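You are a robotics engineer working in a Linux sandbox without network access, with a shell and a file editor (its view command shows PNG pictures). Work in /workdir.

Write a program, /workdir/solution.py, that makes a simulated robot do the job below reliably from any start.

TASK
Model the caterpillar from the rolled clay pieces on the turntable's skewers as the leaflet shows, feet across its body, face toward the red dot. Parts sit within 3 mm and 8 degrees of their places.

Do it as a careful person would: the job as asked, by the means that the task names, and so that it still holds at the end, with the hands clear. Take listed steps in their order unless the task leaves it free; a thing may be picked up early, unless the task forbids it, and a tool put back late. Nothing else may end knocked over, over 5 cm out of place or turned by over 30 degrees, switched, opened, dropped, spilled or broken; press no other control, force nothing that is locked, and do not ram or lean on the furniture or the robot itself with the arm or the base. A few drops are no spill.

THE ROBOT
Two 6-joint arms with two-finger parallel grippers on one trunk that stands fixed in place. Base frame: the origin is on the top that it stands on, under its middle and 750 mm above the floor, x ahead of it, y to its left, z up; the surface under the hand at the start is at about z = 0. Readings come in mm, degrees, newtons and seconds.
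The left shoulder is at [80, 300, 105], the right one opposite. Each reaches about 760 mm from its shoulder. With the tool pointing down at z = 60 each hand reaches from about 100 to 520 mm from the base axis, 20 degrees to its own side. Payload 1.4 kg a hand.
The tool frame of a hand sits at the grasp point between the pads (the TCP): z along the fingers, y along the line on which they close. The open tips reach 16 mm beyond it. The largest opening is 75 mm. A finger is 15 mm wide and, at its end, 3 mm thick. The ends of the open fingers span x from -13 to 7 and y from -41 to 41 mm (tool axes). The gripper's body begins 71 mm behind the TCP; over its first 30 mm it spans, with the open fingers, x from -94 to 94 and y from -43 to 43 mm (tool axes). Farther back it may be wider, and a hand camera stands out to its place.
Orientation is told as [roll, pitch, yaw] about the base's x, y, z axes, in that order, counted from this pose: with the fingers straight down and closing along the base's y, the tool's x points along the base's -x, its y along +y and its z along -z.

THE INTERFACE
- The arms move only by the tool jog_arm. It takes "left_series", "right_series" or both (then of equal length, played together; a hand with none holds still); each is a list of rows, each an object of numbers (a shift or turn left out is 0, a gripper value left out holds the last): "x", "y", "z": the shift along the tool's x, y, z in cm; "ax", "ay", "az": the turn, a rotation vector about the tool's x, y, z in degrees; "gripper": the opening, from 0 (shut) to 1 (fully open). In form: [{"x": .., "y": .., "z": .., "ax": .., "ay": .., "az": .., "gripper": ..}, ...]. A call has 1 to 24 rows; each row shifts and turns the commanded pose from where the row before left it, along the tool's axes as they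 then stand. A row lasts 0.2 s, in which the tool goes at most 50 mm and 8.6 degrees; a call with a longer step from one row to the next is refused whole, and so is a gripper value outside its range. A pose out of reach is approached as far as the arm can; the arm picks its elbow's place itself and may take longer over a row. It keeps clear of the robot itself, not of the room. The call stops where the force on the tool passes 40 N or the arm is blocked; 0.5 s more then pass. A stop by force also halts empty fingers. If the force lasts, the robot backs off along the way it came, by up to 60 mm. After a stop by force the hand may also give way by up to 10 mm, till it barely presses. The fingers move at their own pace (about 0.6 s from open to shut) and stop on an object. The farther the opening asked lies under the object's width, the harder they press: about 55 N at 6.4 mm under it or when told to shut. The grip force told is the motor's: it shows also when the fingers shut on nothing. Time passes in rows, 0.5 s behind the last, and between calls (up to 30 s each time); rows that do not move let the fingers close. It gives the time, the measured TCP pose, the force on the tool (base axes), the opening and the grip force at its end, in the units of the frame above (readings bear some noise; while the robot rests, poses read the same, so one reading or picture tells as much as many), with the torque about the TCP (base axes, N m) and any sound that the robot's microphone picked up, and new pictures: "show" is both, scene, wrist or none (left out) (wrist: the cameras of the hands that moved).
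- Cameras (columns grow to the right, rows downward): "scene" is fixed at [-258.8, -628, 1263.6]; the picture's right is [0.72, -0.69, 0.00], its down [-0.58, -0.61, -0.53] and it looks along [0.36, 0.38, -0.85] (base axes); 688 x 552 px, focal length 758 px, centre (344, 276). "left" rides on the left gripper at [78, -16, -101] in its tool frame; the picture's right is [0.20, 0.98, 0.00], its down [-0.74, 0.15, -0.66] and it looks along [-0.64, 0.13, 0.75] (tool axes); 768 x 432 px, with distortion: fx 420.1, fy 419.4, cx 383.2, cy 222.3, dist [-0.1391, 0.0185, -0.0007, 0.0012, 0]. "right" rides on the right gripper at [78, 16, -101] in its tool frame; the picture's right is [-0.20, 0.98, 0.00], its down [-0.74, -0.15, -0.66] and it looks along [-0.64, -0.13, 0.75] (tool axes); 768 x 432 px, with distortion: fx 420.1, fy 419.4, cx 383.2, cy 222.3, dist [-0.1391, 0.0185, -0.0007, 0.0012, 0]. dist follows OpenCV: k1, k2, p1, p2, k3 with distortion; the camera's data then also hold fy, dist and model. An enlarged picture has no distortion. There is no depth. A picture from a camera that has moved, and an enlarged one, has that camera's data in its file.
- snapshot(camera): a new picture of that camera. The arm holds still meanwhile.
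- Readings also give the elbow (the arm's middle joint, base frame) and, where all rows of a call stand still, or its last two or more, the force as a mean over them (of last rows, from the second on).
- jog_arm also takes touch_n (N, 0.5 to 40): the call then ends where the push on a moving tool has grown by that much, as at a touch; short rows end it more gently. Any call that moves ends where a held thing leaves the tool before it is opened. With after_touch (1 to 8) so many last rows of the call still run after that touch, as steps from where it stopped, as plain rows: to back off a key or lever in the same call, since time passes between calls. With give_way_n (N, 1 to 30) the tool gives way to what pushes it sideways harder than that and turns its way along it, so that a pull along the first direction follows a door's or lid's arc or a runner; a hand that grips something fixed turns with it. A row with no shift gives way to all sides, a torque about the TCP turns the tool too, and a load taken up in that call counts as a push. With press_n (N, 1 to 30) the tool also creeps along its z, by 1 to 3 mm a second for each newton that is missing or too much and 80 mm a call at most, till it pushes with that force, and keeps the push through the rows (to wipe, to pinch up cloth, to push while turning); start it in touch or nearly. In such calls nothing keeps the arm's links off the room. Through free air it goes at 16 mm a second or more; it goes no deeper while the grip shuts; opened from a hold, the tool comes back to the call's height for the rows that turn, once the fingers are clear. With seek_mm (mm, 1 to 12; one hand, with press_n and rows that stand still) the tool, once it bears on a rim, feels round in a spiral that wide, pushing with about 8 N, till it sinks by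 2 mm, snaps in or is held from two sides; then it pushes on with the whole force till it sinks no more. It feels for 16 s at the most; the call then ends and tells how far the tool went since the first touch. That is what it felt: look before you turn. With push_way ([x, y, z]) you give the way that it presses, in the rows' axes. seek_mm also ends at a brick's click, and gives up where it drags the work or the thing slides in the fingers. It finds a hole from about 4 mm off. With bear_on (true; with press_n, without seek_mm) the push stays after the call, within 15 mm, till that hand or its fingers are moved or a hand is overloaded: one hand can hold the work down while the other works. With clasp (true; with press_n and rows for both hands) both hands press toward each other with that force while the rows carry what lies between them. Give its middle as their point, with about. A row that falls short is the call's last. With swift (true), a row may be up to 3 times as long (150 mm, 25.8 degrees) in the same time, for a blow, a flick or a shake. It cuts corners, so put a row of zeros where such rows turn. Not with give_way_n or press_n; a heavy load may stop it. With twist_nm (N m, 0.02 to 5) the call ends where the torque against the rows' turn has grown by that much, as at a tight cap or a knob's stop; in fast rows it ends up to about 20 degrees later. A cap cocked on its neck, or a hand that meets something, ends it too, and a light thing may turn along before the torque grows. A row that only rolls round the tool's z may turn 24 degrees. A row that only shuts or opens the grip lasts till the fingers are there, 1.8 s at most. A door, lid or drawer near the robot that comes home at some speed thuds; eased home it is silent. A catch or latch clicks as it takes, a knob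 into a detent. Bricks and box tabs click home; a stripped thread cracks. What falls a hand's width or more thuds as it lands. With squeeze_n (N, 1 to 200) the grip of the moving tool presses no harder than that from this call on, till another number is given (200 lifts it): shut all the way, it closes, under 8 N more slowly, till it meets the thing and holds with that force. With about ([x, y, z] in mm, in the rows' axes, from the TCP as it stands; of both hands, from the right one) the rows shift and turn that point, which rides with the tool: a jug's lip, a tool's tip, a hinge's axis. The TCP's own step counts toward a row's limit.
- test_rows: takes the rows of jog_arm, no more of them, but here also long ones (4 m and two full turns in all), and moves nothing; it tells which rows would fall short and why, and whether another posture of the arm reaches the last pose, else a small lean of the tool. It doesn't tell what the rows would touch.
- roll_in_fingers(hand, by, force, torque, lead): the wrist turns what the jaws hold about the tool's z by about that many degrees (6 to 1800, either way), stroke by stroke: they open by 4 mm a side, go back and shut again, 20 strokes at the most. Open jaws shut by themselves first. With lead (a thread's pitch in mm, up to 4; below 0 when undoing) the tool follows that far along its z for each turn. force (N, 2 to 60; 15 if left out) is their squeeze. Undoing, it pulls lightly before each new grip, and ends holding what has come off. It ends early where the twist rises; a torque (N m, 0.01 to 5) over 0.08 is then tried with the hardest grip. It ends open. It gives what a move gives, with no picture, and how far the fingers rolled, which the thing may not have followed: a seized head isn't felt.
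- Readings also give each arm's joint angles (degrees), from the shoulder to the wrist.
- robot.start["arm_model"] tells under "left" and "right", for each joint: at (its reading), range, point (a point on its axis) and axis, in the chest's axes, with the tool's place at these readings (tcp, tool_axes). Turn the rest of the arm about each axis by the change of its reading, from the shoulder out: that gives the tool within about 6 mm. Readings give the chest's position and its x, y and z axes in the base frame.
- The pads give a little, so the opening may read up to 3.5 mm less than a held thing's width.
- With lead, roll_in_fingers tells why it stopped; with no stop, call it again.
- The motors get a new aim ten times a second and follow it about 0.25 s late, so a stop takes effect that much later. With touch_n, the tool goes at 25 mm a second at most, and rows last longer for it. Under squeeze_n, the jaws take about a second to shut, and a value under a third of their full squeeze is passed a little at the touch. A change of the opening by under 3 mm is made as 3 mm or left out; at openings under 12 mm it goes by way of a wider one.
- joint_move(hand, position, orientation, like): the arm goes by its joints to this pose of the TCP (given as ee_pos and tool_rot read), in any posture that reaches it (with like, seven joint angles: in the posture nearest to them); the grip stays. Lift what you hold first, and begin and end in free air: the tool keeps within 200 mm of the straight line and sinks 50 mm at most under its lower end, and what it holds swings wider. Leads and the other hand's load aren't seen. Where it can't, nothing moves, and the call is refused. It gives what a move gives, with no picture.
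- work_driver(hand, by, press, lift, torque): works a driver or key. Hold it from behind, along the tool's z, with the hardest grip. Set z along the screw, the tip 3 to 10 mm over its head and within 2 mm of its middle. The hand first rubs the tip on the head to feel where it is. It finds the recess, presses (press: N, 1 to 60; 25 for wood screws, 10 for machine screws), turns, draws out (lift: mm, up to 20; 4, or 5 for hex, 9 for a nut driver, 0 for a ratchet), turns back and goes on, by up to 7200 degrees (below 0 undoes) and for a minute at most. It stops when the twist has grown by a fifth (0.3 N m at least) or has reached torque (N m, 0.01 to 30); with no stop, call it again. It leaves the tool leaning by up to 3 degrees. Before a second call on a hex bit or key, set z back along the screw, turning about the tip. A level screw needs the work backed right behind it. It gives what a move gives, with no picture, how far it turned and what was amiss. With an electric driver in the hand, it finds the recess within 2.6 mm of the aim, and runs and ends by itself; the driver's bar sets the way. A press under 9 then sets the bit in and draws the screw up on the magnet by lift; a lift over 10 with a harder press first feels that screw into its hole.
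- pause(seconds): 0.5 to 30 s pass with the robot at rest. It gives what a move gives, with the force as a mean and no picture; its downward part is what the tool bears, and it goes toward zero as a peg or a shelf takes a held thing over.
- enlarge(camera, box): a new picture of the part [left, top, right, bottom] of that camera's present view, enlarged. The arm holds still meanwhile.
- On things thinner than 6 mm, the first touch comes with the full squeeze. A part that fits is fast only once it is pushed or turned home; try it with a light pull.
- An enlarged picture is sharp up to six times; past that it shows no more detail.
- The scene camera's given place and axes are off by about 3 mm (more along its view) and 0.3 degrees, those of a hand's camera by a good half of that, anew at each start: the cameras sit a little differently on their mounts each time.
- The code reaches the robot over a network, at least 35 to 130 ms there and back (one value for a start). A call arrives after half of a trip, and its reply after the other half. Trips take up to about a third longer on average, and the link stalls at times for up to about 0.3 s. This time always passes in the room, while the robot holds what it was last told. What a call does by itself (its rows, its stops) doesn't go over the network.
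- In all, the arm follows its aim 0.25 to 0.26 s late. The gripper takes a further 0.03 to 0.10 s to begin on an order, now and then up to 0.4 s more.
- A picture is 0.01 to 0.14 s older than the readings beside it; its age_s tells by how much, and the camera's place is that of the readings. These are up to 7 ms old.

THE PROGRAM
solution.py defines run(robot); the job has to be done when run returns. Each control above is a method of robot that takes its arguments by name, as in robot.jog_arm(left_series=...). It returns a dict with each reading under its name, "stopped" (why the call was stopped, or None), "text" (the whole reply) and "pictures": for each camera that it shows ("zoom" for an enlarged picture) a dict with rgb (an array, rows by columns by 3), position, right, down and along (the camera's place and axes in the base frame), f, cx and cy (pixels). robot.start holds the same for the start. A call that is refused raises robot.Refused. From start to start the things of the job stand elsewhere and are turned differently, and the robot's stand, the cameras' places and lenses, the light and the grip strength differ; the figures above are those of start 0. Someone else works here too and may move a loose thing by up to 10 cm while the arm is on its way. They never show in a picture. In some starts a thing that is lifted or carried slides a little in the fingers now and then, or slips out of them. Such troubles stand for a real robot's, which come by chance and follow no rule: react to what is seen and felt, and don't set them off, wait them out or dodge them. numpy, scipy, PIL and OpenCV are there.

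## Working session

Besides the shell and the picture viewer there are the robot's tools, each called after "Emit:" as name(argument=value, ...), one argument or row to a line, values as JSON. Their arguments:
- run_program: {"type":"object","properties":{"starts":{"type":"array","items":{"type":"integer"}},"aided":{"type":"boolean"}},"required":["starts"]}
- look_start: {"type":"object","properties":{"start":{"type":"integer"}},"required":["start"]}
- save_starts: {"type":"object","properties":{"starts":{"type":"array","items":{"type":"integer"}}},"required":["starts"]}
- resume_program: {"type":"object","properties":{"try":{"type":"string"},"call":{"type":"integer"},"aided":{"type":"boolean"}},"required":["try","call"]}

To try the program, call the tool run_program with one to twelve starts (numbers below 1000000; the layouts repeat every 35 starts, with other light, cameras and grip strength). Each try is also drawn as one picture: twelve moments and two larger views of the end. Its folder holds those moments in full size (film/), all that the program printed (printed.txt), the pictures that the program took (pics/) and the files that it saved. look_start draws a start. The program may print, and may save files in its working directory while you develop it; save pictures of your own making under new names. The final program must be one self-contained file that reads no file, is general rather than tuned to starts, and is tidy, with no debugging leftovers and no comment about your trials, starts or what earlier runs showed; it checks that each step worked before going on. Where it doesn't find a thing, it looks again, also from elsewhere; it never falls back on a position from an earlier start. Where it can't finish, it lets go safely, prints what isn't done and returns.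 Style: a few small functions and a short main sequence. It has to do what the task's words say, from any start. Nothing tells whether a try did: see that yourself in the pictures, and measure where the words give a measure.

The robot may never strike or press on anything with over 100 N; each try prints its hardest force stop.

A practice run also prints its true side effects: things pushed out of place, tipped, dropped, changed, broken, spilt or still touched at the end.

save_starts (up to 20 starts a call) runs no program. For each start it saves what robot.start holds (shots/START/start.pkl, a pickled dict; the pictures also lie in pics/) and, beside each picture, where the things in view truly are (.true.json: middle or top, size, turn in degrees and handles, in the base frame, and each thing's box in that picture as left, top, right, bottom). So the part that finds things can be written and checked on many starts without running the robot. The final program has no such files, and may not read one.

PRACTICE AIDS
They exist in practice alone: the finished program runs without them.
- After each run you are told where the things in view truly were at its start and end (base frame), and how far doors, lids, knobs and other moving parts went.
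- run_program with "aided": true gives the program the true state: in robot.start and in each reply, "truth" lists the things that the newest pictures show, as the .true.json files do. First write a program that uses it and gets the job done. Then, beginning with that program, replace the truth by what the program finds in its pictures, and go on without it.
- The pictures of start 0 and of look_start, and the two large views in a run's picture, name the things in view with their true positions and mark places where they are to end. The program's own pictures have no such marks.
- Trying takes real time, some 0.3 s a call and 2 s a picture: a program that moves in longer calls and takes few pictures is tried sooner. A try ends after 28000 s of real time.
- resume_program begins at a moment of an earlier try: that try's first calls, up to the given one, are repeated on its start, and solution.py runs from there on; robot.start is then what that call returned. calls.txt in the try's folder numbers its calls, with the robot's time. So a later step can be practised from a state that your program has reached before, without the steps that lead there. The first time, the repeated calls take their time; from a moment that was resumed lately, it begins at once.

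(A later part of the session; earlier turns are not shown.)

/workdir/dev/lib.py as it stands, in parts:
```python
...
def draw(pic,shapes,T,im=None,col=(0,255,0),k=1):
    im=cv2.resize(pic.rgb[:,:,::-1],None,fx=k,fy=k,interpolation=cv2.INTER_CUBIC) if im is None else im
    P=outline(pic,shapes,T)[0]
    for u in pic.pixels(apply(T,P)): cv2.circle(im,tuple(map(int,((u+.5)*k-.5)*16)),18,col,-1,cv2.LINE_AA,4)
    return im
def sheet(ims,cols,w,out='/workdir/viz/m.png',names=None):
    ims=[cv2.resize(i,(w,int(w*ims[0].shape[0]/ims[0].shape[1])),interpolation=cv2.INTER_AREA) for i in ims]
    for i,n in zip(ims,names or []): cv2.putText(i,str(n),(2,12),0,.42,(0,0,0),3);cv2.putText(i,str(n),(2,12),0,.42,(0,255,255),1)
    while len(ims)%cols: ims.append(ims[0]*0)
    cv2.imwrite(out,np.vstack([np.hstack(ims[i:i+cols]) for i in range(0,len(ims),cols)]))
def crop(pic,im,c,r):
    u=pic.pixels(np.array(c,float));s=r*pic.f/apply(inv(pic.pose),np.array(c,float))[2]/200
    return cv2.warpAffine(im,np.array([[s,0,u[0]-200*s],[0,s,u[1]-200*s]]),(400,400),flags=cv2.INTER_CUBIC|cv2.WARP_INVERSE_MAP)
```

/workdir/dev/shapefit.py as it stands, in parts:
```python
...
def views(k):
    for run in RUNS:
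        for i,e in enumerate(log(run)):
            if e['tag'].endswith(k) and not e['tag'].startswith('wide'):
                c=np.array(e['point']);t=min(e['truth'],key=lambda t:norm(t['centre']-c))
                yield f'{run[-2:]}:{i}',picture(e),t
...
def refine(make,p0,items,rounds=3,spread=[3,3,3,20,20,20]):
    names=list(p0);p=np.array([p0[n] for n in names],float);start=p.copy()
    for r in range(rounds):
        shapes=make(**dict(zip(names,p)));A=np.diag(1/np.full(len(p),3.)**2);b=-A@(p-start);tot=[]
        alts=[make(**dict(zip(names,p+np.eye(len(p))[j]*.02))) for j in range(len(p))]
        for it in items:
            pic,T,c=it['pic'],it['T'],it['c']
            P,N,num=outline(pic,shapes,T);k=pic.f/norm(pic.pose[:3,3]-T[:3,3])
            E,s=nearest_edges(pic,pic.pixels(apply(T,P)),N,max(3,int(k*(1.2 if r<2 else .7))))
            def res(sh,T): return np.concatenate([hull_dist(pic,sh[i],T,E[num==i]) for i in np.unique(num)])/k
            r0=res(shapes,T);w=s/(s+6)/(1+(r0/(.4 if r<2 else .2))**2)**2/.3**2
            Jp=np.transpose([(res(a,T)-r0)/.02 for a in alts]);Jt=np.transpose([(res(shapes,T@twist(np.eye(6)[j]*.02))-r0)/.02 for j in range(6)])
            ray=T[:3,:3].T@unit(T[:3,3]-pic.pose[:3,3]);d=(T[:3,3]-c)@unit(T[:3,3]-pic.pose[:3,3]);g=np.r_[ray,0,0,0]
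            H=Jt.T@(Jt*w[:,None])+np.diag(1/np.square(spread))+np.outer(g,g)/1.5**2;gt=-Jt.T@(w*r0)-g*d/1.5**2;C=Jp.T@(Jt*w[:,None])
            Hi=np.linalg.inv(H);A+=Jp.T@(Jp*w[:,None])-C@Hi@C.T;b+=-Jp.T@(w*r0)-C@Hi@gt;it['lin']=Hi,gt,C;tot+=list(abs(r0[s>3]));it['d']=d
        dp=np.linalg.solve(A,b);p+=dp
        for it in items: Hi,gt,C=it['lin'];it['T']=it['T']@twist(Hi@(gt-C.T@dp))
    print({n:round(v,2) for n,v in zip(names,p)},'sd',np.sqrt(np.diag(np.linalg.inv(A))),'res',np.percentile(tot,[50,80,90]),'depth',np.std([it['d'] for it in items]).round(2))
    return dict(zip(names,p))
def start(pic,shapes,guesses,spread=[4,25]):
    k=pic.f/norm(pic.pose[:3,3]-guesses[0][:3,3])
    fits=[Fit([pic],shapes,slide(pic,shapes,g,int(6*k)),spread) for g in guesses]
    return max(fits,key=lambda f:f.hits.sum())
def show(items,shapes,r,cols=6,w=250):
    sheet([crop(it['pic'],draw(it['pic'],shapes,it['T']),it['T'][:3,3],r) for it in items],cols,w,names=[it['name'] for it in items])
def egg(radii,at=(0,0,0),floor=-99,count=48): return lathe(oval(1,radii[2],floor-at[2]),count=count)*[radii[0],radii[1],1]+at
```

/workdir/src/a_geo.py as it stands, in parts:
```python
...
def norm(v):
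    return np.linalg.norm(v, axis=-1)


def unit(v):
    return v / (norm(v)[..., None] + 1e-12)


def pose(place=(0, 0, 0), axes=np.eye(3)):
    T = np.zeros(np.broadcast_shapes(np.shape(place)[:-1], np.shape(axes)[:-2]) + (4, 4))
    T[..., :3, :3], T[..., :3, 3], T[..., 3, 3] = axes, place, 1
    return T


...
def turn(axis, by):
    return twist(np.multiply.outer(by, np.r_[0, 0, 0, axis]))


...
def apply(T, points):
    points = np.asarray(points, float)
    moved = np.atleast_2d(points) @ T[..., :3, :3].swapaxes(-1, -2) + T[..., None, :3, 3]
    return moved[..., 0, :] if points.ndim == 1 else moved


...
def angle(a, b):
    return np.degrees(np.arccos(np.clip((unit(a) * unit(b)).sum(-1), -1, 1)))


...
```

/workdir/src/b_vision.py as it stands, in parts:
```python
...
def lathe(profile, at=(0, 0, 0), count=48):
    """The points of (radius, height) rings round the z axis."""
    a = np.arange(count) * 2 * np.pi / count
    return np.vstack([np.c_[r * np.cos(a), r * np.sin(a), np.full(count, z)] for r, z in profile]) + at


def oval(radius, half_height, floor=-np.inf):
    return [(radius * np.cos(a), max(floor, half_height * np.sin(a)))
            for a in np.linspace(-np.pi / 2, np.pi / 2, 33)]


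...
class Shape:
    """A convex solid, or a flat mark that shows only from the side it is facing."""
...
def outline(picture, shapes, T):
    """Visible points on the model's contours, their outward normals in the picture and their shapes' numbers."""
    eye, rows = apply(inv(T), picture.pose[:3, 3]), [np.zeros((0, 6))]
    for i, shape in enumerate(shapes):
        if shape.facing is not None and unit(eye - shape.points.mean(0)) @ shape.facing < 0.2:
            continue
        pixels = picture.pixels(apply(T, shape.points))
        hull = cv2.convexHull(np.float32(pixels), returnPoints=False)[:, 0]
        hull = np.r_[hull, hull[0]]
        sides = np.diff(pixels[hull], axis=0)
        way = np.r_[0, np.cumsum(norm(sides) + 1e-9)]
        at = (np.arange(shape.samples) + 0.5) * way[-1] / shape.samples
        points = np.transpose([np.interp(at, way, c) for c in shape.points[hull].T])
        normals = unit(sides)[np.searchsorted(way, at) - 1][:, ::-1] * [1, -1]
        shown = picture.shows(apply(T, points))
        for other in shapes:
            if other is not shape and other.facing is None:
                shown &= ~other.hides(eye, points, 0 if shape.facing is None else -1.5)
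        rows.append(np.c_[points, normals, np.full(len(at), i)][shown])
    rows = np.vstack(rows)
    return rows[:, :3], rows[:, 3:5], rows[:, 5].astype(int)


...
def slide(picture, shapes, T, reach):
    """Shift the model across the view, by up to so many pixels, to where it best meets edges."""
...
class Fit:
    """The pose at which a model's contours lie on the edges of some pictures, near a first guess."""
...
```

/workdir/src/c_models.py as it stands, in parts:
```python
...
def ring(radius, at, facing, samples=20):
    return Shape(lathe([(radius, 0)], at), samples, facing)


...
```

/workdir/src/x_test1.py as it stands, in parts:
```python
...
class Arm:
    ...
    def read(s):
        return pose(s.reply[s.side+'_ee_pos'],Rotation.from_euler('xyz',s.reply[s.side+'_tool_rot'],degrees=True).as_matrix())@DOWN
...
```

View /workdir/viz/m.png

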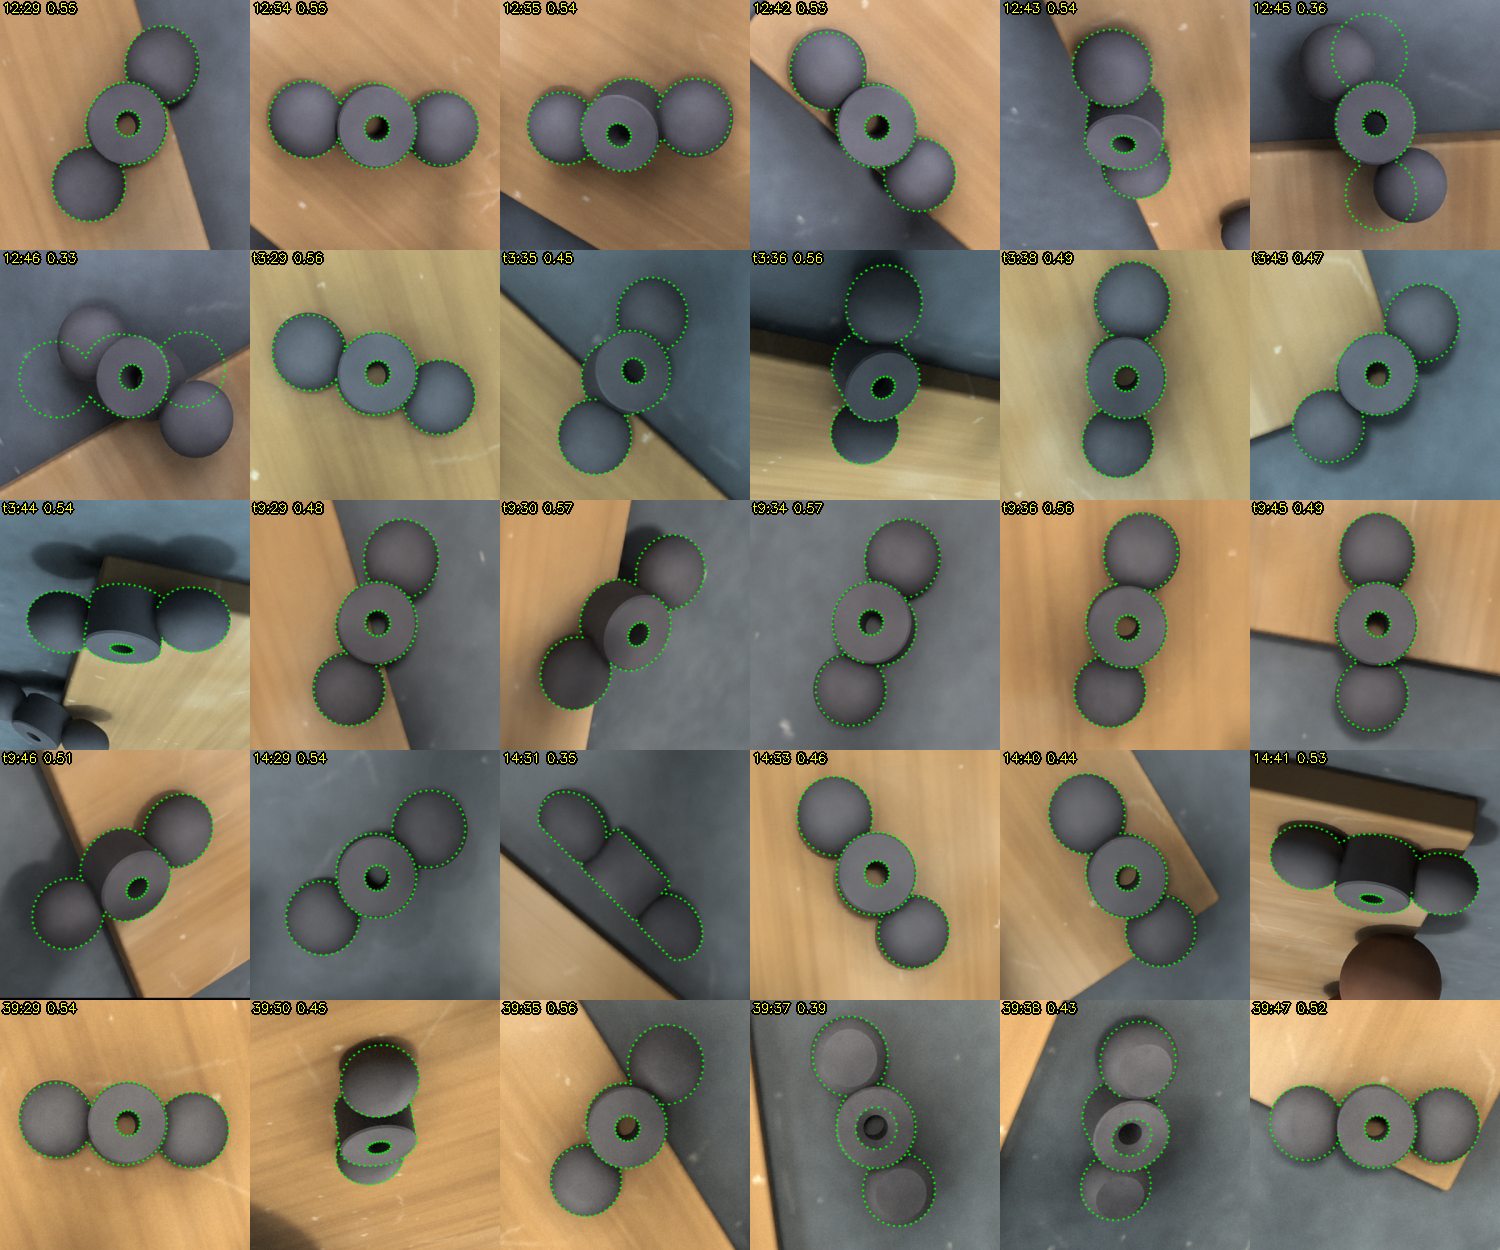

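```bash
cd /workdir; sed -i 's/print({n:round(v,2) for/print({n:round(float(v),2) for/' dev/shapefit.py; cat > /tmp/f2.py <<'E'
exec(open('/workdir/dev/shapefit.py').read())
out=[]
for k,R,H in (('grey',24.8,48),('red',22.8,44),('cream',19.8,37),('brown',16.8,31),('bobble',10.3,18)):
    def make(R,Rz,hole,flat,fun,deep):
        top=Rz*np.sqrt(1-hole**2/R**2);rim=R*np.sqrt(1-flat**2/Rz**2)
        return [Shape(egg((R,R,Rz),floor=-flat),60)]+([ring(hole,(0,0,top),Z)] if k!='bobble' else [])+[ring(fun,(0,0,-flat),-Z),ring(rim,(0,0,-flat),-Z),ring(hole,(0,0,deep-flat),-Z)]
    p=dict(R=R,Rz=R,hole=3,flat=H-R,fun=5,deep=2)
    items=[]
    for name,pic,t in views(k):
        c=np.array(t['centre'],float)+[0,0,(H/2-R)*np.cos(np.radians(t['tilt']))]
        G=[pose(c)@turn(Z,a)@turn(Y,t['tilt']) for a in (range(0,360,10) if t['tilt']%180 else [0])]
        f=start(pic,make(**p),G,[4,6]);items.append(dict(name=name+f' {f.quality:.2f}',pic=pic,T=f.pose,c=c))
    print(k,end=' ');p=refine(make,p,items,5)
    out+=[crop(it['pic'],draw(it['pic'],make(**p),it['T']),it['T'][:3,3],R*1.15) for it in items[-6:]]
def make(R,r,h,hole,fun,deep):
    return [Shape(lathe([(R-r+x,z) for x,z in oval(r,h)]),60),ring(fun,(0,0,h),Z),ring(hole,(0,0,h-deep),Z)]
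p=dict(R=20,r=6,h=5.5,hole=3,fun=5,deep=2);items=[]
for name,pic,t in views('collar'):
    c=np.array(t['centre'],float);G=[pose(c)@turn(Z,a)@turn(Y,t['tilt']) for a in (range(0,360,10) if t['tilt']%180 else [0])]
    f=start(pic,make(**p),G,[4,6]);items.append(dict(name=name+f' {f.quality:.2f}',pic=pic,T=f.pose,c=c))
p=refine(make,p,items,5);out+=[crop(it['pic'],draw(it['pic'],make(**p),it['T']),it['T'][:3,3],24) for it in items[:6]]
def make(R,r,L,cone,tip):
    return [Shape(egg((R,R,R)),40),Shape(lathe([(r,-7),(r,cone-L),(tip,-L)]),80)]
p=dict(R=8.2,r=2.5,L=37.8,cone=4,tip=1);items=[]
for name,pic,t in views('feeler'):
    c=np.array(t['centre'],float);G=[pose(c)@turn(Z,a)@turn(Y,t['tilt'])@pose([0,0,14.8]) for a in range(0,360,8)]
    f=start(pic,make(**p),G,[4,6]);items.append(dict(name=name+f' {f.quality:.2f}',pic=pic,T=f.pose,c=c+f.pose[:3,2]*14.8))
p=refine(make,p,items,5,[3,3,3,.5,.5,.5]);out+=[crop(it['pic'],draw(it['pic'],make(**p),it['T']),apply(it['T'],[0,0,-15]),27) for it in items[:12]]
sheet(out,8,230)
E
time python3 /tmp/f2.py
```

```text
grey {'R': 25.22, 'Rz': 25.18, 'hole': 3.04, 'flat': 23.2, 'fun': 5.0, 'deep': 2.0} sd [0.07 0.16 0.03 3.   3.   3.  ] res [0.02 0.05 0.07] depth 1.18
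red {'R': 23.13, 'Rz': 23.15, 'hole': 3.03, 'flat': 21.2, 'fun': 5.0, 'deep': 2.0} sd [0.06 0.11 0.03 3.   3.   3.  ] res [0.02 0.05 0.07] depth 1.44
cream {'R': 20.19, 'Rz': 20.15, 'hole': 3.05, 'flat': 17.2, 'fun': 5.0, 'deep': 2.0} sd [0.05 0.1  0.03 3.   3.   3.  ] res [0.02 0.05 0.06] depth 1.42
brown {'R': 17.21, 'Rz': 17.25, 'hole': 3.07, 'flat': 14.62, 'fun': 5.19, 'deep': 2.0} sd [0.05 0.15 0.03 0.19 0.09 3.  ] res [0.02 0.04 0.05] depth 0.41
bobble {'R': 10.59, 'Rz': 10.61, 'hole': 3.0, 'flat': 7.9, 'fun': 5.12, 'deep': 2.0} sd [0.02 0.06 3.   0.08 0.07 3.  ] res [0.02 0.04 0.05] depth 0.91
{'R': 20.11, 'r': 5.72, 'h': 5.58, 'hole': 3.0, 'fun': 5.12, 'deep': 2.0} sd [0.05 0.6  0.08 3.   0.04 3.  ] res [0.03 0.05 0.08] depth 0.4
{'R': 8.51, 'r': 2.47, 'L': 38.24, 'cone': 3.1, 'tip': 0.99} sd [0.02 0.01 0.16 0.23 0.12] res [0.06 0.11 0.17] depth 0.72
real	0m18.623s
user	0m33.276s
sys	0m0.280s
```

View /workdir/viz/m.png

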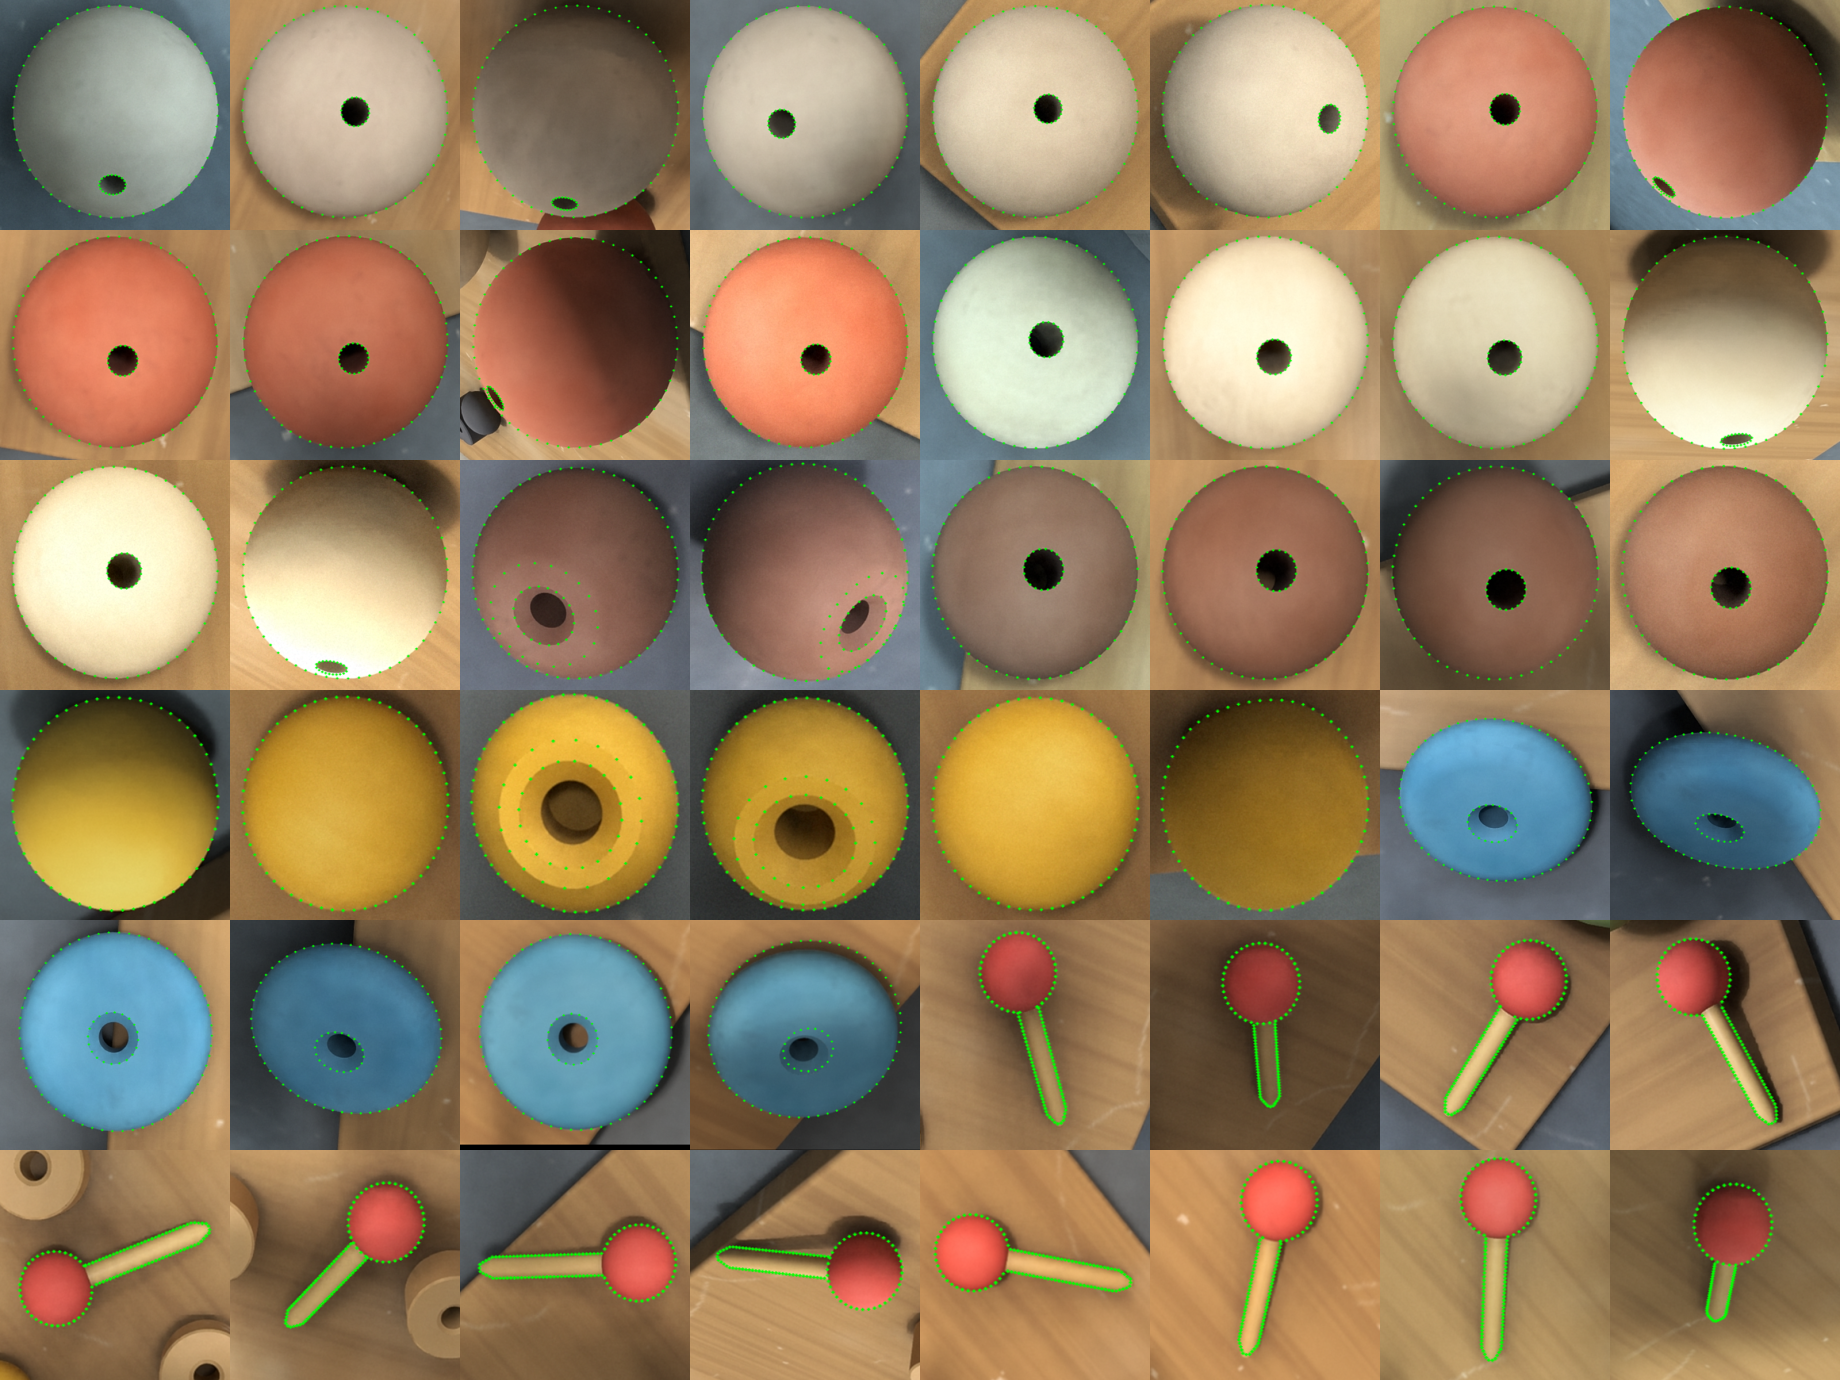

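```bash
cd /workdir; sed -i 's/0 if shape.facing is None else -1.5/0 if shape.facing is None else -3.5/' src/b_vision.py; cat > /tmp/f3.py <<'E'
exec(open('/workdir/dev/shapefit.py').read())
def make(rx,ry,rz,flat,hx,hy,hole,az,el,er,eb,eh,pr,ph,bx,by,deep):
    S=[Shape(egg((rx,ry,rz),floor=-flat),60),ring(5.05,(bx,by,-flat),-Z),ring(3,(bx,by,deep-flat),-Z)]
    for s in (1,-1):
        P=lathe([(hole,0)],(s*hx,hy,0));P[:,2]=rz*np.sqrt(1-(P[:,0]/rx)**2-(P[:,1]/ry)**2);S.append(Shape(P,20,unit(P.mean(0))))
        T=turn(Z,s*az)@turn(X,90-el)
        S.append(Shape(apply(T,lathe(oval(er,eh,0),(0,0,eb),24)),24,T[:3,2]))
        S.append(Shape(apply(T,lathe([(pr,ph)])),12,T[:3,2]))
    return S
p=dict(rx=25.6,ry=24.7,rz=25.5,flat=24.3,hx=12.3,hy=0,hole=3,az=24,el=20,er=4.8,eb=24.2,eh=2.5,pr=2.2,ph=26.5,bx=0,by=0,deep=2);items=[]
for name,pic,t in views('head'):
    c=np.array(t['centre'],float)
    G=[pose(c)@turn(Z,t['yaw']+a) for a in range(0,360,90)] if not t['tilt'] else [pose(c)@turn(Z,a)@turn(Y,t['tilt'])@turn(Z,b) for a in range(0,360,15) for b in range(0,360,20)]
    if name=='t3:54': G=[items[-1]['T']]
    f=start(pic,make(**p),G,[4,6]);items.append(dict(name=name+f' {f.quality:.2f}',pic=pic,T=f.pose,c=c));print(name,t['yaw'],np.degrees(np.arctan2(f.pose[1,0],f.pose[0,0])).round(),f.quality)
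p=refine(make,p,items,7);show(items,make(**p),31,5,380)
E
time python3 /tmp/f3.py
```

```text
12:64 3.0 -178.0 0.5735294117647058
t3:53 24.0 -129.0 0.6
t3:54 24.0 -130.0 0.4625
t9:55 -104.0 76.0 0.42441860465116277
t9:56 -104.0 -102.0 0.3355263157894737
14:53 -139.0 41.0 0.68
14:54 -139.0 132.0 0.4
39:54 147.0 -33.0 0.5
39:55 147.0 147.0 0.475
{'rx': 26.08, 'ry': 25.48, 'rz': 26.26, 'flat': 25.25, 'hx': 12.54, 'hy': 0.61, 'hole': 3.01, 'az': 23.88, 'el': 20.11, 'er': 4.72, 'eb': 24.34, 'eh': 2.5, 'pr': 1.86, 'ph': 26.62, 'bx': -0.25, 'by': 0.57, 'deep': 2.17} sd [0.07 0.08 0.1  0.4  0.05 0.52 0.02 0.41 1.33 0.08 0.25 0.28 0.17 0.15 0.89 0.91 0.26] res [0.06 0.18 0.35] depth 0.88
real	0m11.997s
user	0m22.051s
sys	0m0.164s
```

View /workdir/viz/m.png

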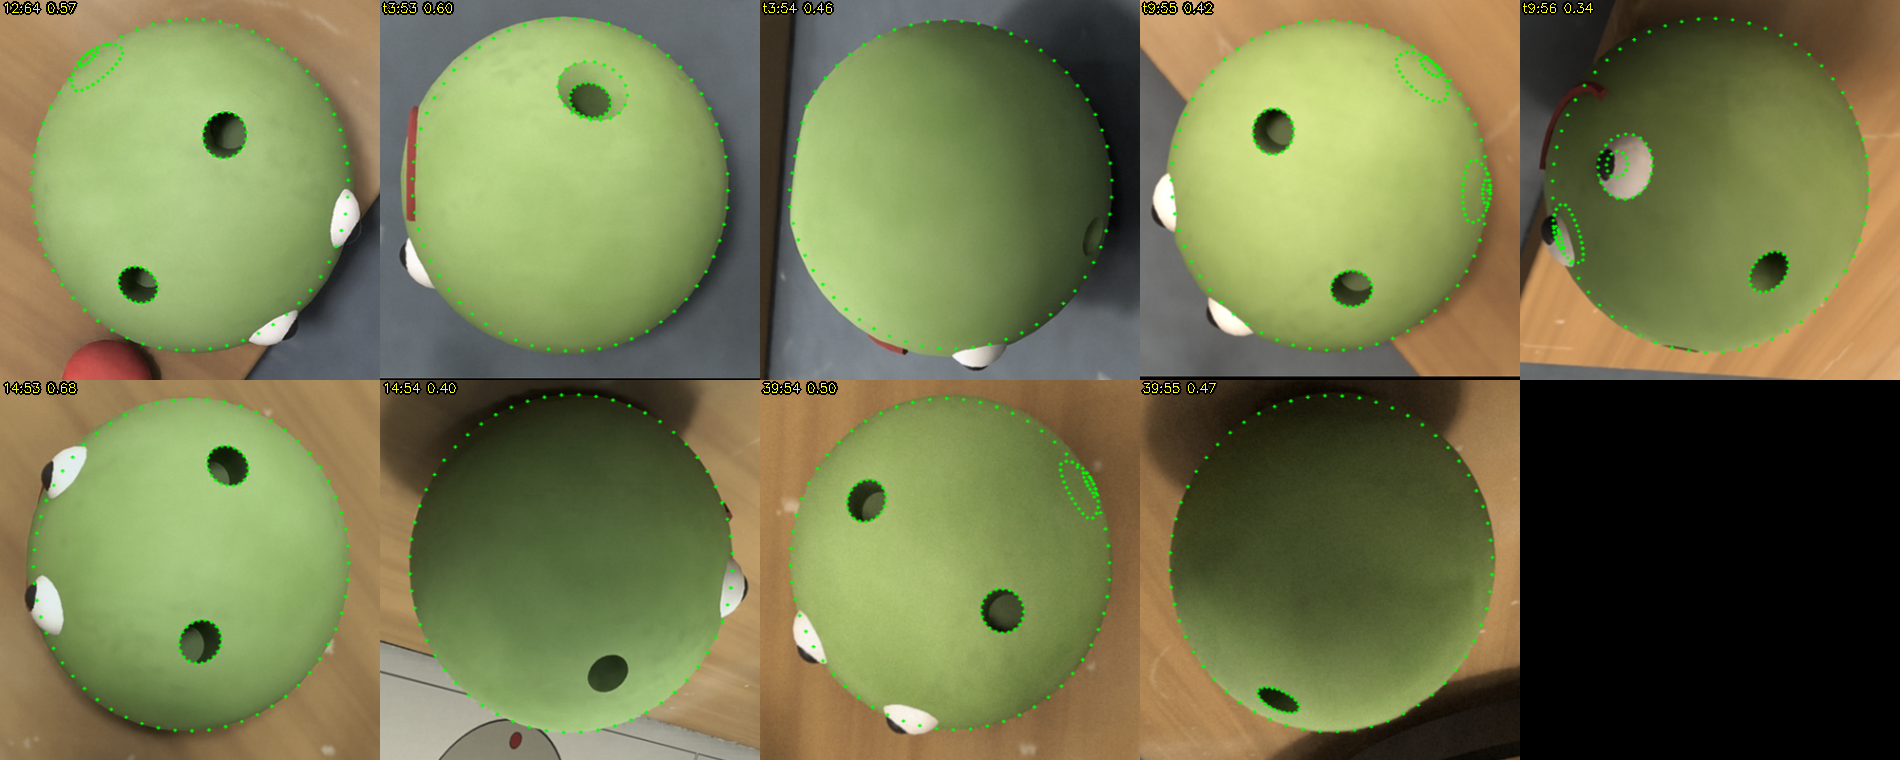

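```bash
cd /workdir; cat > /tmp/f3.py <<'E'
exec(open('/workdir/dev/shapefit.py').read())
def make(rx,ry,rz,cy,flat,hx,hz,hy,hole,az,el,er,eb,eh,pr,ph,deep):
    S=[Shape(egg((rx,ry,rz),(0,cy,0),floor=-flat),60),ring(5.05,(0,0,-flat),-Z),ring(3,(0,0,deep-flat),-Z)]
    for s in (1,-1):
        P=lathe([(hole,0)],(s*hx,hy,0));P[:,2]=hz+rz*np.sqrt(1-(P[:,0]/rx)**2-((P[:,1]-cy)/ry)**2);S.append(Shape(P,20,unit(P.mean(0))))
        T=turn(Z,s*az)@turn(X,90-el)
        S.append(Shape(apply(T,lathe(oval(er,eh,0),(0,0,eb),24)),24,unit(T[:3,2]+[0,0,.15])))
        S.append(Shape(apply(T,lathe([(pr,ph)])),12,unit(T[:3,2]-[0,0,.15])))
    return S
p=dict(rx=25.8,ry=25.5,rz=25.8,cy=0,flat=24.5,hx=12.4,hz=0,hy=0,hole=3,az=24,el=17,er=4.8,eb=25,eh=2.8,pr=2.2,ph=27.5,deep=2);items=[]
for name,pic,t in views('head'):
    c=np.array(t['centre'],float)
    G=[pose(c)@turn(Z,t['yaw'])] if not t['tilt'] else [pose(c)@turn(Z,a)@turn(Y,t['tilt'])@turn(Z,b) for a in range(0,360,15) for b in range(0,360,20)]
    if name=='t3:53':
        ray=unit(c-pic.pose[:3,3]);R=pic.pose[:3,:3]
        def onball(u): 
            d=R@np.r_[u,-np.sqrt(1-u@u)];return d
        down=onball(np.array([25,-88])/163);face=onball(np.array([-158,-15])/163)
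        z=-down;y=-unit(face-z*(face@z));G=[pose(c,np.transpose([np.cross(y,z),y,z]))@turn(Z,a) for a in (-20,-10,0,10,20)]
    if name=='t3:54': G=[items[-1]['T']]
    f=start(pic,make(**p),G,[4,6]);items.append(dict(name=name+f' {f.quality:.2f}',pic=pic,T=f.pose,c=c));print(name,t['yaw'],np.degrees(np.arctan2(f.pose[1,0],f.pose[0,0])).round(),f.quality)
for i in range(2): p=refine(make,p,items,5,[3,3,3,2,2,2])
show(items,make(**p),31,5,380)
for it in items: print(it['name'],angle(it['T'][:3,2],Z).round(1),np.degrees(np.arctan2(it['T'][1,0],it['T'][0,0])).round(1),it['T'][:3,3]-it['c'])
E
time python3 /tmp/f3.py
```

```text
12:64 3.0 2.0 0.6891891891891891
t3:53 24.0 43.0 0.49107142857142855
t3:54 24.0 44.0 0.47413793103448276
t9:55 -104.0 -104.0 0.79
t9:56 -104.0 -102.0 0.5642857142857143
14:53 -139.0 -139.0 0.6283783783783784
14:54 -139.0 -139.0 0.8625
39:54 147.0 147.0 0.6891891891891891
39:55 147.0 145.0 0.975
{'rx': 26.18, 'ry': 26.2, 'rz': 26.27, 'cy': 0.2, 'flat': 24.34, 'hx': 12.59, 'hz': -0.13, 'hy': -0.0, 'hole': 3.03, 'az': 24.71, 'el': 19.2, 'er': 4.49, 'eb': 25.33, 'eh': 2.69, 'pr': 2.59, 'ph': 28.05, 'deep': 2.08} sd [0.07 0.07 0.09 0.42 0.6  0.05 0.2  0.49 0.02 0.44 0.76 0.06 0.36 0.11 0.17 0.37 0.39] res [0.04 0.08 0.16] depth 1.11
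{'rx': 26.18, 'ry': 26.2, 'rz': 26.27, 'cy': 0.28, 'flat': 23.74, 'hx': 12.61, 'hz': -0.28, 'hy': 0.06, 'hole': 3.04, 'az': 24.78, 'el': 19.77, 'er': 4.49, 'eb': 25.38, 'eh': 2.6, 'pr': 2.67, 'ph': 28.1, 'deep': 2.11} sd [0.07 0.07 0.08 0.41 0.55 0.05 0.18 0.48 0.02 0.42 0.76 0.06 0.34 0.11 0.17 0.36 0.4 ] res [0.04 0.08 0.16] depth 1.1
12:64 0.69 0.4 2.3 [-2.56  0.69  0.12]
t3:53 0.49 122.9 45.2 [-1.99 -1.59  2.46]
t3:54 0.47 125.7 42.2 [-0.83  0.95  2.28]
t9:55 0.79 0.4 -104.4 [-3.82 -1.22 -0.42]
t9:56 0.56 1.0 -104.3 [-1.8  -2.05 -0.01]
14:53 0.63 0.4 -139.0 [-1.03 -0.64 -0.83]
14:54 0.86 0.7 -139.5 [-1.76  1.76  0.68]
39:54 0.69 0.3 146.8 [-1.06 -1.97 -0.96]
39:55 0.97 1.2 144.5 [-2.27 -0.55 -0.64]
real	0m2.904s
user	0m3.574s
sys	0m0.068s
```

View /workdir/viz/m.png

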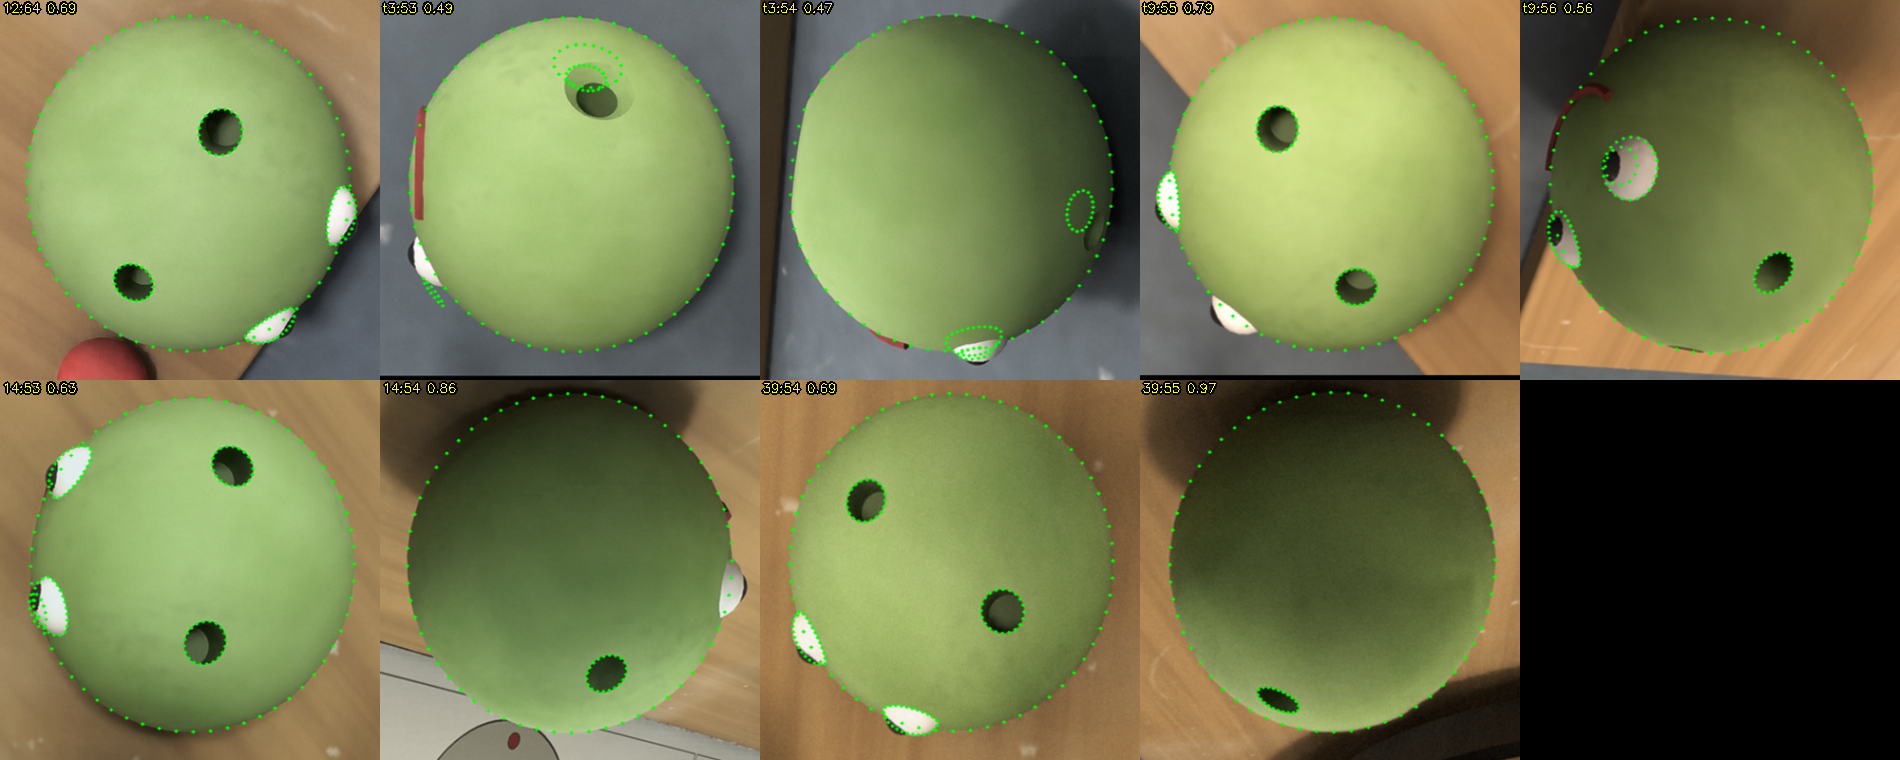

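```bash
cd /workdir; cat > /tmp/f4.py <<'E'
exec(open('/workdir/dev/shapefit.py').read())
rows=[]
for k,R,F in (('grey',25,23.1),('red',23,21.1),('cream',20,17.2),('brown',17,14.4),('bobble',10.5,7.8),('head',26,24)):
    S=[Shape(egg((R,R,R),floor=-F),80)]
    for name,pic,t in views(k):
        if t['tilt']: continue
        c=np.array([*t['centre'][:2],t['foot_top_z'][0]+F]);f=Fit([pic],S,slide(pic,S,pose(c),40),[8,.1])
        d=f.pose[:3,3]-c;ray=unit(c-pic.pose[:3,3])
        rows.append((name,k,c,angle(-ray,Z).round(),norm(c-pic.pose[:3,3]).round(),d,(d@ray).round(1)))
for r in sorted(rows,key=lambda r:(r[0][:2],int(r[0][3:]))): print(*r)
E
python3 /tmp/f4.py; cat runs/013_start3/printed.txt | head -30
```

```text
12:37 red [481.  183.   31.1] 8.0 197.0 [2.92 0.81 2.73] -2.8
12:39 grey [375.  184.   33.1] 7.0 202.0 [ 2.35 -0.78  2.78] -2.7
12:40 grey [375.  184.   33.1] 25.0 219.0 [1.76 0.37 3.16] -2.8
12:50 bobble [ 191.  -336.    17.8] 9.0 203.0 [-2.12  1.84  1.84] -1.6
12:51 bobble [ 191.  -336.    17.8] 46.0 171.0 [-1.56  0.96  1.39] -1.2
12:53 bobble [ 389.  -354.    17.8] 7.0 198.0 [-1.04 -2.1   1.55] -1.4
12:54 bobble [ 389.  -354.    17.8] 54.0 221.0 [-1.06 -0.83  1.71] -0.6
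12:56 bobble [ 437.  -427.    17.8] 8.0 199.0 [-2.02 -0.16  1.92] -1.6
12:64 head [ 262. -523.   34.] 8.0 202.0 [-2.35  0.96  2.55] -2.2
14:35 cream [341.   57.   27.2] 8.0 202.0 [-0.06 -0.29  1.76] -1.8
14:36 cream [341.   57.   27.2] 66.0 222.0 [-0.79  0.62  2.24] -1.3
14:38 grey [554.   64.   23.1] 13.0 202.0 [ 0.52  1.26 -0.18] 0.4
14:43 red [350.  139.   31.1] 8.0 201.0 [-1.36  0.91  0.65] -0.5
14:44 red [350.  139.   31.1] 69.0 220.0 [ 0.36  1.64 -0.18] -1.1
14:46 brown [279.  139.   24.4] 9.0 203.0 [0.55 0.45 2.13] -2.1
14:51 bobble [ 199.  -467.    17.8] 8.0 203.0 [-2.79  1.77  2.23] -1.9
14:53 head [ 436. -472.   34.] 11.0 200.0 [-1.11 -0.8   1.59] -1.7
14:54 head [ 436. -472.   34.] 65.0 176.0 [-2.33  0.44  2.32] -1.9
14:62 bobble [ 263.  -593.    17.8] 6.0 199.0 [-2.49  0.59  3.11] -3.1
14:63 bobble [ 263.  -593.    17.8] 65.0 172.0 [-3.29 -0.75  2.5 ] -4.1
14:65 bobble [ 362.  -675.     7.8] 8.0 203.0 [-2.88 -0.23  2.2 ] -2.6
14:66 bobble [ 362.  -675.     7.8] 57.0 223.0 [-2.51 -0.73  3.16] -3.9
39:32 cream [383.  183.   27.2] 5.0 202.0 [-1.06  1.51  2.  ] -2.0
39:33 cream [383.  183.   27.2] 64.0 221.0 [1.25 1.41 3.36] 0.2
39:40 brown [371.  292.   24.4] 7.0 200.0 [0.77 1.77 2.03] -2.0
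39:42 grey [480.  333.   33.1] 7.0 201.0 [0.4  2.28 1.98] -2.2
39:43 grey [480.  333.   33.1] 34.0 173.0 [-0.52 -0.24  2.53] -1.8
39:45 red [355.  351.   31.1] 9.0 202.0 [-0.8   2.09  2.05] -1.8
39:52 bobble [ 287.  -280.    17.8] 8.0 204.0 [-2.6  -1.9   1.48] -1.9
39:54 head [ 431. -289.   34.] 8.0 201.0 [-1.37 -2.1   1.53] -1.6
39:55 head [ 431. -289.   34.] 65.0 171.0 [-2.5  -2.08  1.  ] -2.5
39:62 bobble [ 227.  -405.    17.8] 7.0 198.0 [-1.88 -1.47  1.88] -1.6
39:63 bobble [ 227.  -405.    17.8] 64.0 169.0 [-1.12 -1.44  1.75] 0.4
t3:31 cream [ 65.  -48.   17.2] 6.0 201.0 [1.49 1.54 2.64] -2.6
t3:33 brown [507.    5.   24.4] 6.0 200.0 [ 0.94 -0.28  1.37] -1.4
t3:40 red [481.  107.   31.1] 6.0 200.0 [0.81 0.27 0.08] -0.2
t3:41 red [481.  107.   31.1] 66.0 218.0 [0.92 0.8  0.67] 0.8
t3:51 bobble [ 319.  -471.    17.8] 8.0 203.0 [-2.26 -0.31  1.45] -1.1
t3:56 bobble [ 431.  -558.    17.8] 8.0 256.0 [-1.26 -1.89  1.97] -2.2
t3:57 bobble [ 431.  -558.    17.8] 64.0 219.0 [-0.85  0.23  1.93] -1.6
t3:62 bobble [ 313.  -606.    17.8] 8.0 196.0 [-0.82 -0.65  2.71] -2.6
t3:63 bobble [ 313.  -606.    17.8] 65.0 171.0 [-2.86 -1.21  2.25] -3.7
t9:32 brown [296.  143.   24.4] 6.0 196.0 [-0.75  1.37  2.54] -2.5
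t9:38 grey [461.  226.   33.1] 5.0 198.0 [-0.26  2.01  3.62] -3.7
t9:39 grey [461.  226.   33.1] 55.0 171.0 [-1.38  2.22  3.71] -0.2
t9:41 red [436.  310.   31.1] 8.0 198.0 [-0.79  0.59  4.14] -4.0
t9:43 cream [333.  314.   27.2] 7.0 204.0 [-1.51  2.05  4.45] -4.1
t9:48 bobble [ 366.  -274.    17.8] 8.0 206.0 [-2.64 -1.38  1.36] -1.2
t9:49 bobble [ 366.  -274.    17.8] 55.0 174.0 [-2.26 -1.87  2.18] 0.5
t9:51 bobble [ 327.  -291.    17.8] 8.0 196.0 [-2.2  -1.43  1.81] -1.4
t9:55 head [ 209. -350.   34.] 8.0 202.0 [-3.33 -1.24  1.97] -1.5
t9:56 head [ 209. -350.   34.] 55.0 222.0 [-2.1  -0.78  1.99] -1.2
t9:58 bobble [ 325.  -352.    17.8] 8.0 200.0 [-3.2  -1.42  1.88] -1.5
t9:59 bobble [ 325.  -352.    17.8] 40.0 173.0 [ 0.   -1.34  3.46] -2.4
cal 0.95 [ 5.22  1.23  4.85  1.31 -1.07 -0.45] 0.8
cal 1.0 [2.08 1.03 2.91 0.13 0.22 0.04] 2.3
cal 0.17 [-15.92 -47.87  -1.7    0.04  -0.54  -1.58] None
cal 0.97 [ 1.8  -1.63 -1.66 -0.04  0.03  0.1 ] 1.7
cal 1.0 [ 1.3   0.    0.8  -0.08  0.1  -0.08] 1.7
cal 0.96 [ 0.38  1.46  3.    0.01 -0.24  0.48] 3.9
cal 0.92 [-0.26 -0.73  0.68 -0.01  0.03 -0.24] 1.6
cal 0.95 [-4.32  6.02  1.08  0.25  0.48  0.37] 3.4
[ 4.7   1.32 -0.07 -0.08 -0.58  0.04  0.51 -0.38  0.67 -0.5   0.62  0.01  0.08  0.37  0.6   0.    1.07  1.19  0.86 -0.14 -0.15 -0.17] [1.74 1.53 1.14 0.25 0.24 0.18 0.34 0.41 0.24 0.12 0.28 0.01 0.05 0.22 0.4  5.   0.62 0.65 0.88 0.09 0.12 0.14]
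cal 0.99 [ 1.64  4.38  0.49  0.74 -0.33 -0.63] 0.5
cal 1.0 [-1.16 -0.24 -0.24 -0.32  0.16  0.15] 0.8
cal 0.99 [-0.66 -0.77 -0.82  0.07 -0.11  0.15] 1.7
cal 1.0 [ 1.34 -0.05  0.55 -0.04 -0.21 -0.07] 1.8
cal 0.99 [-1.28  0.39  0.14 -0.08  0.16  0.26] 2.3
cal 0.99 [-2.31 -3.46  1.07 -0.37  0.35 -0.04] 3.6
cal 1.0 [-2.85 -0.95 -0.87 -0.21 -0.1   0.19] 2.2
cal 1.0 [ 0.76  0.34 -0.38  0.15  0.03 -0.12] 1.6
[ 1.9   0.05 -0.56  0.04 -0.04 -0.38 -0.15  0.06  0.59  0.85  0.75  0.01  0.    0.13 -0.07  0.   -0.05  0.94 -0.09 -0.23 -0.01 -0.01] [0.84 1.08 1.23 0.11 0.23 0.18 0.21 0.43 0.27 0.06 0.24 0.02 0.07 0.13 0.4  5.   0.56 0.65 0.79 0.08 0.12 0.14]
12.962651358 108.2
42.783497079 238.1
```

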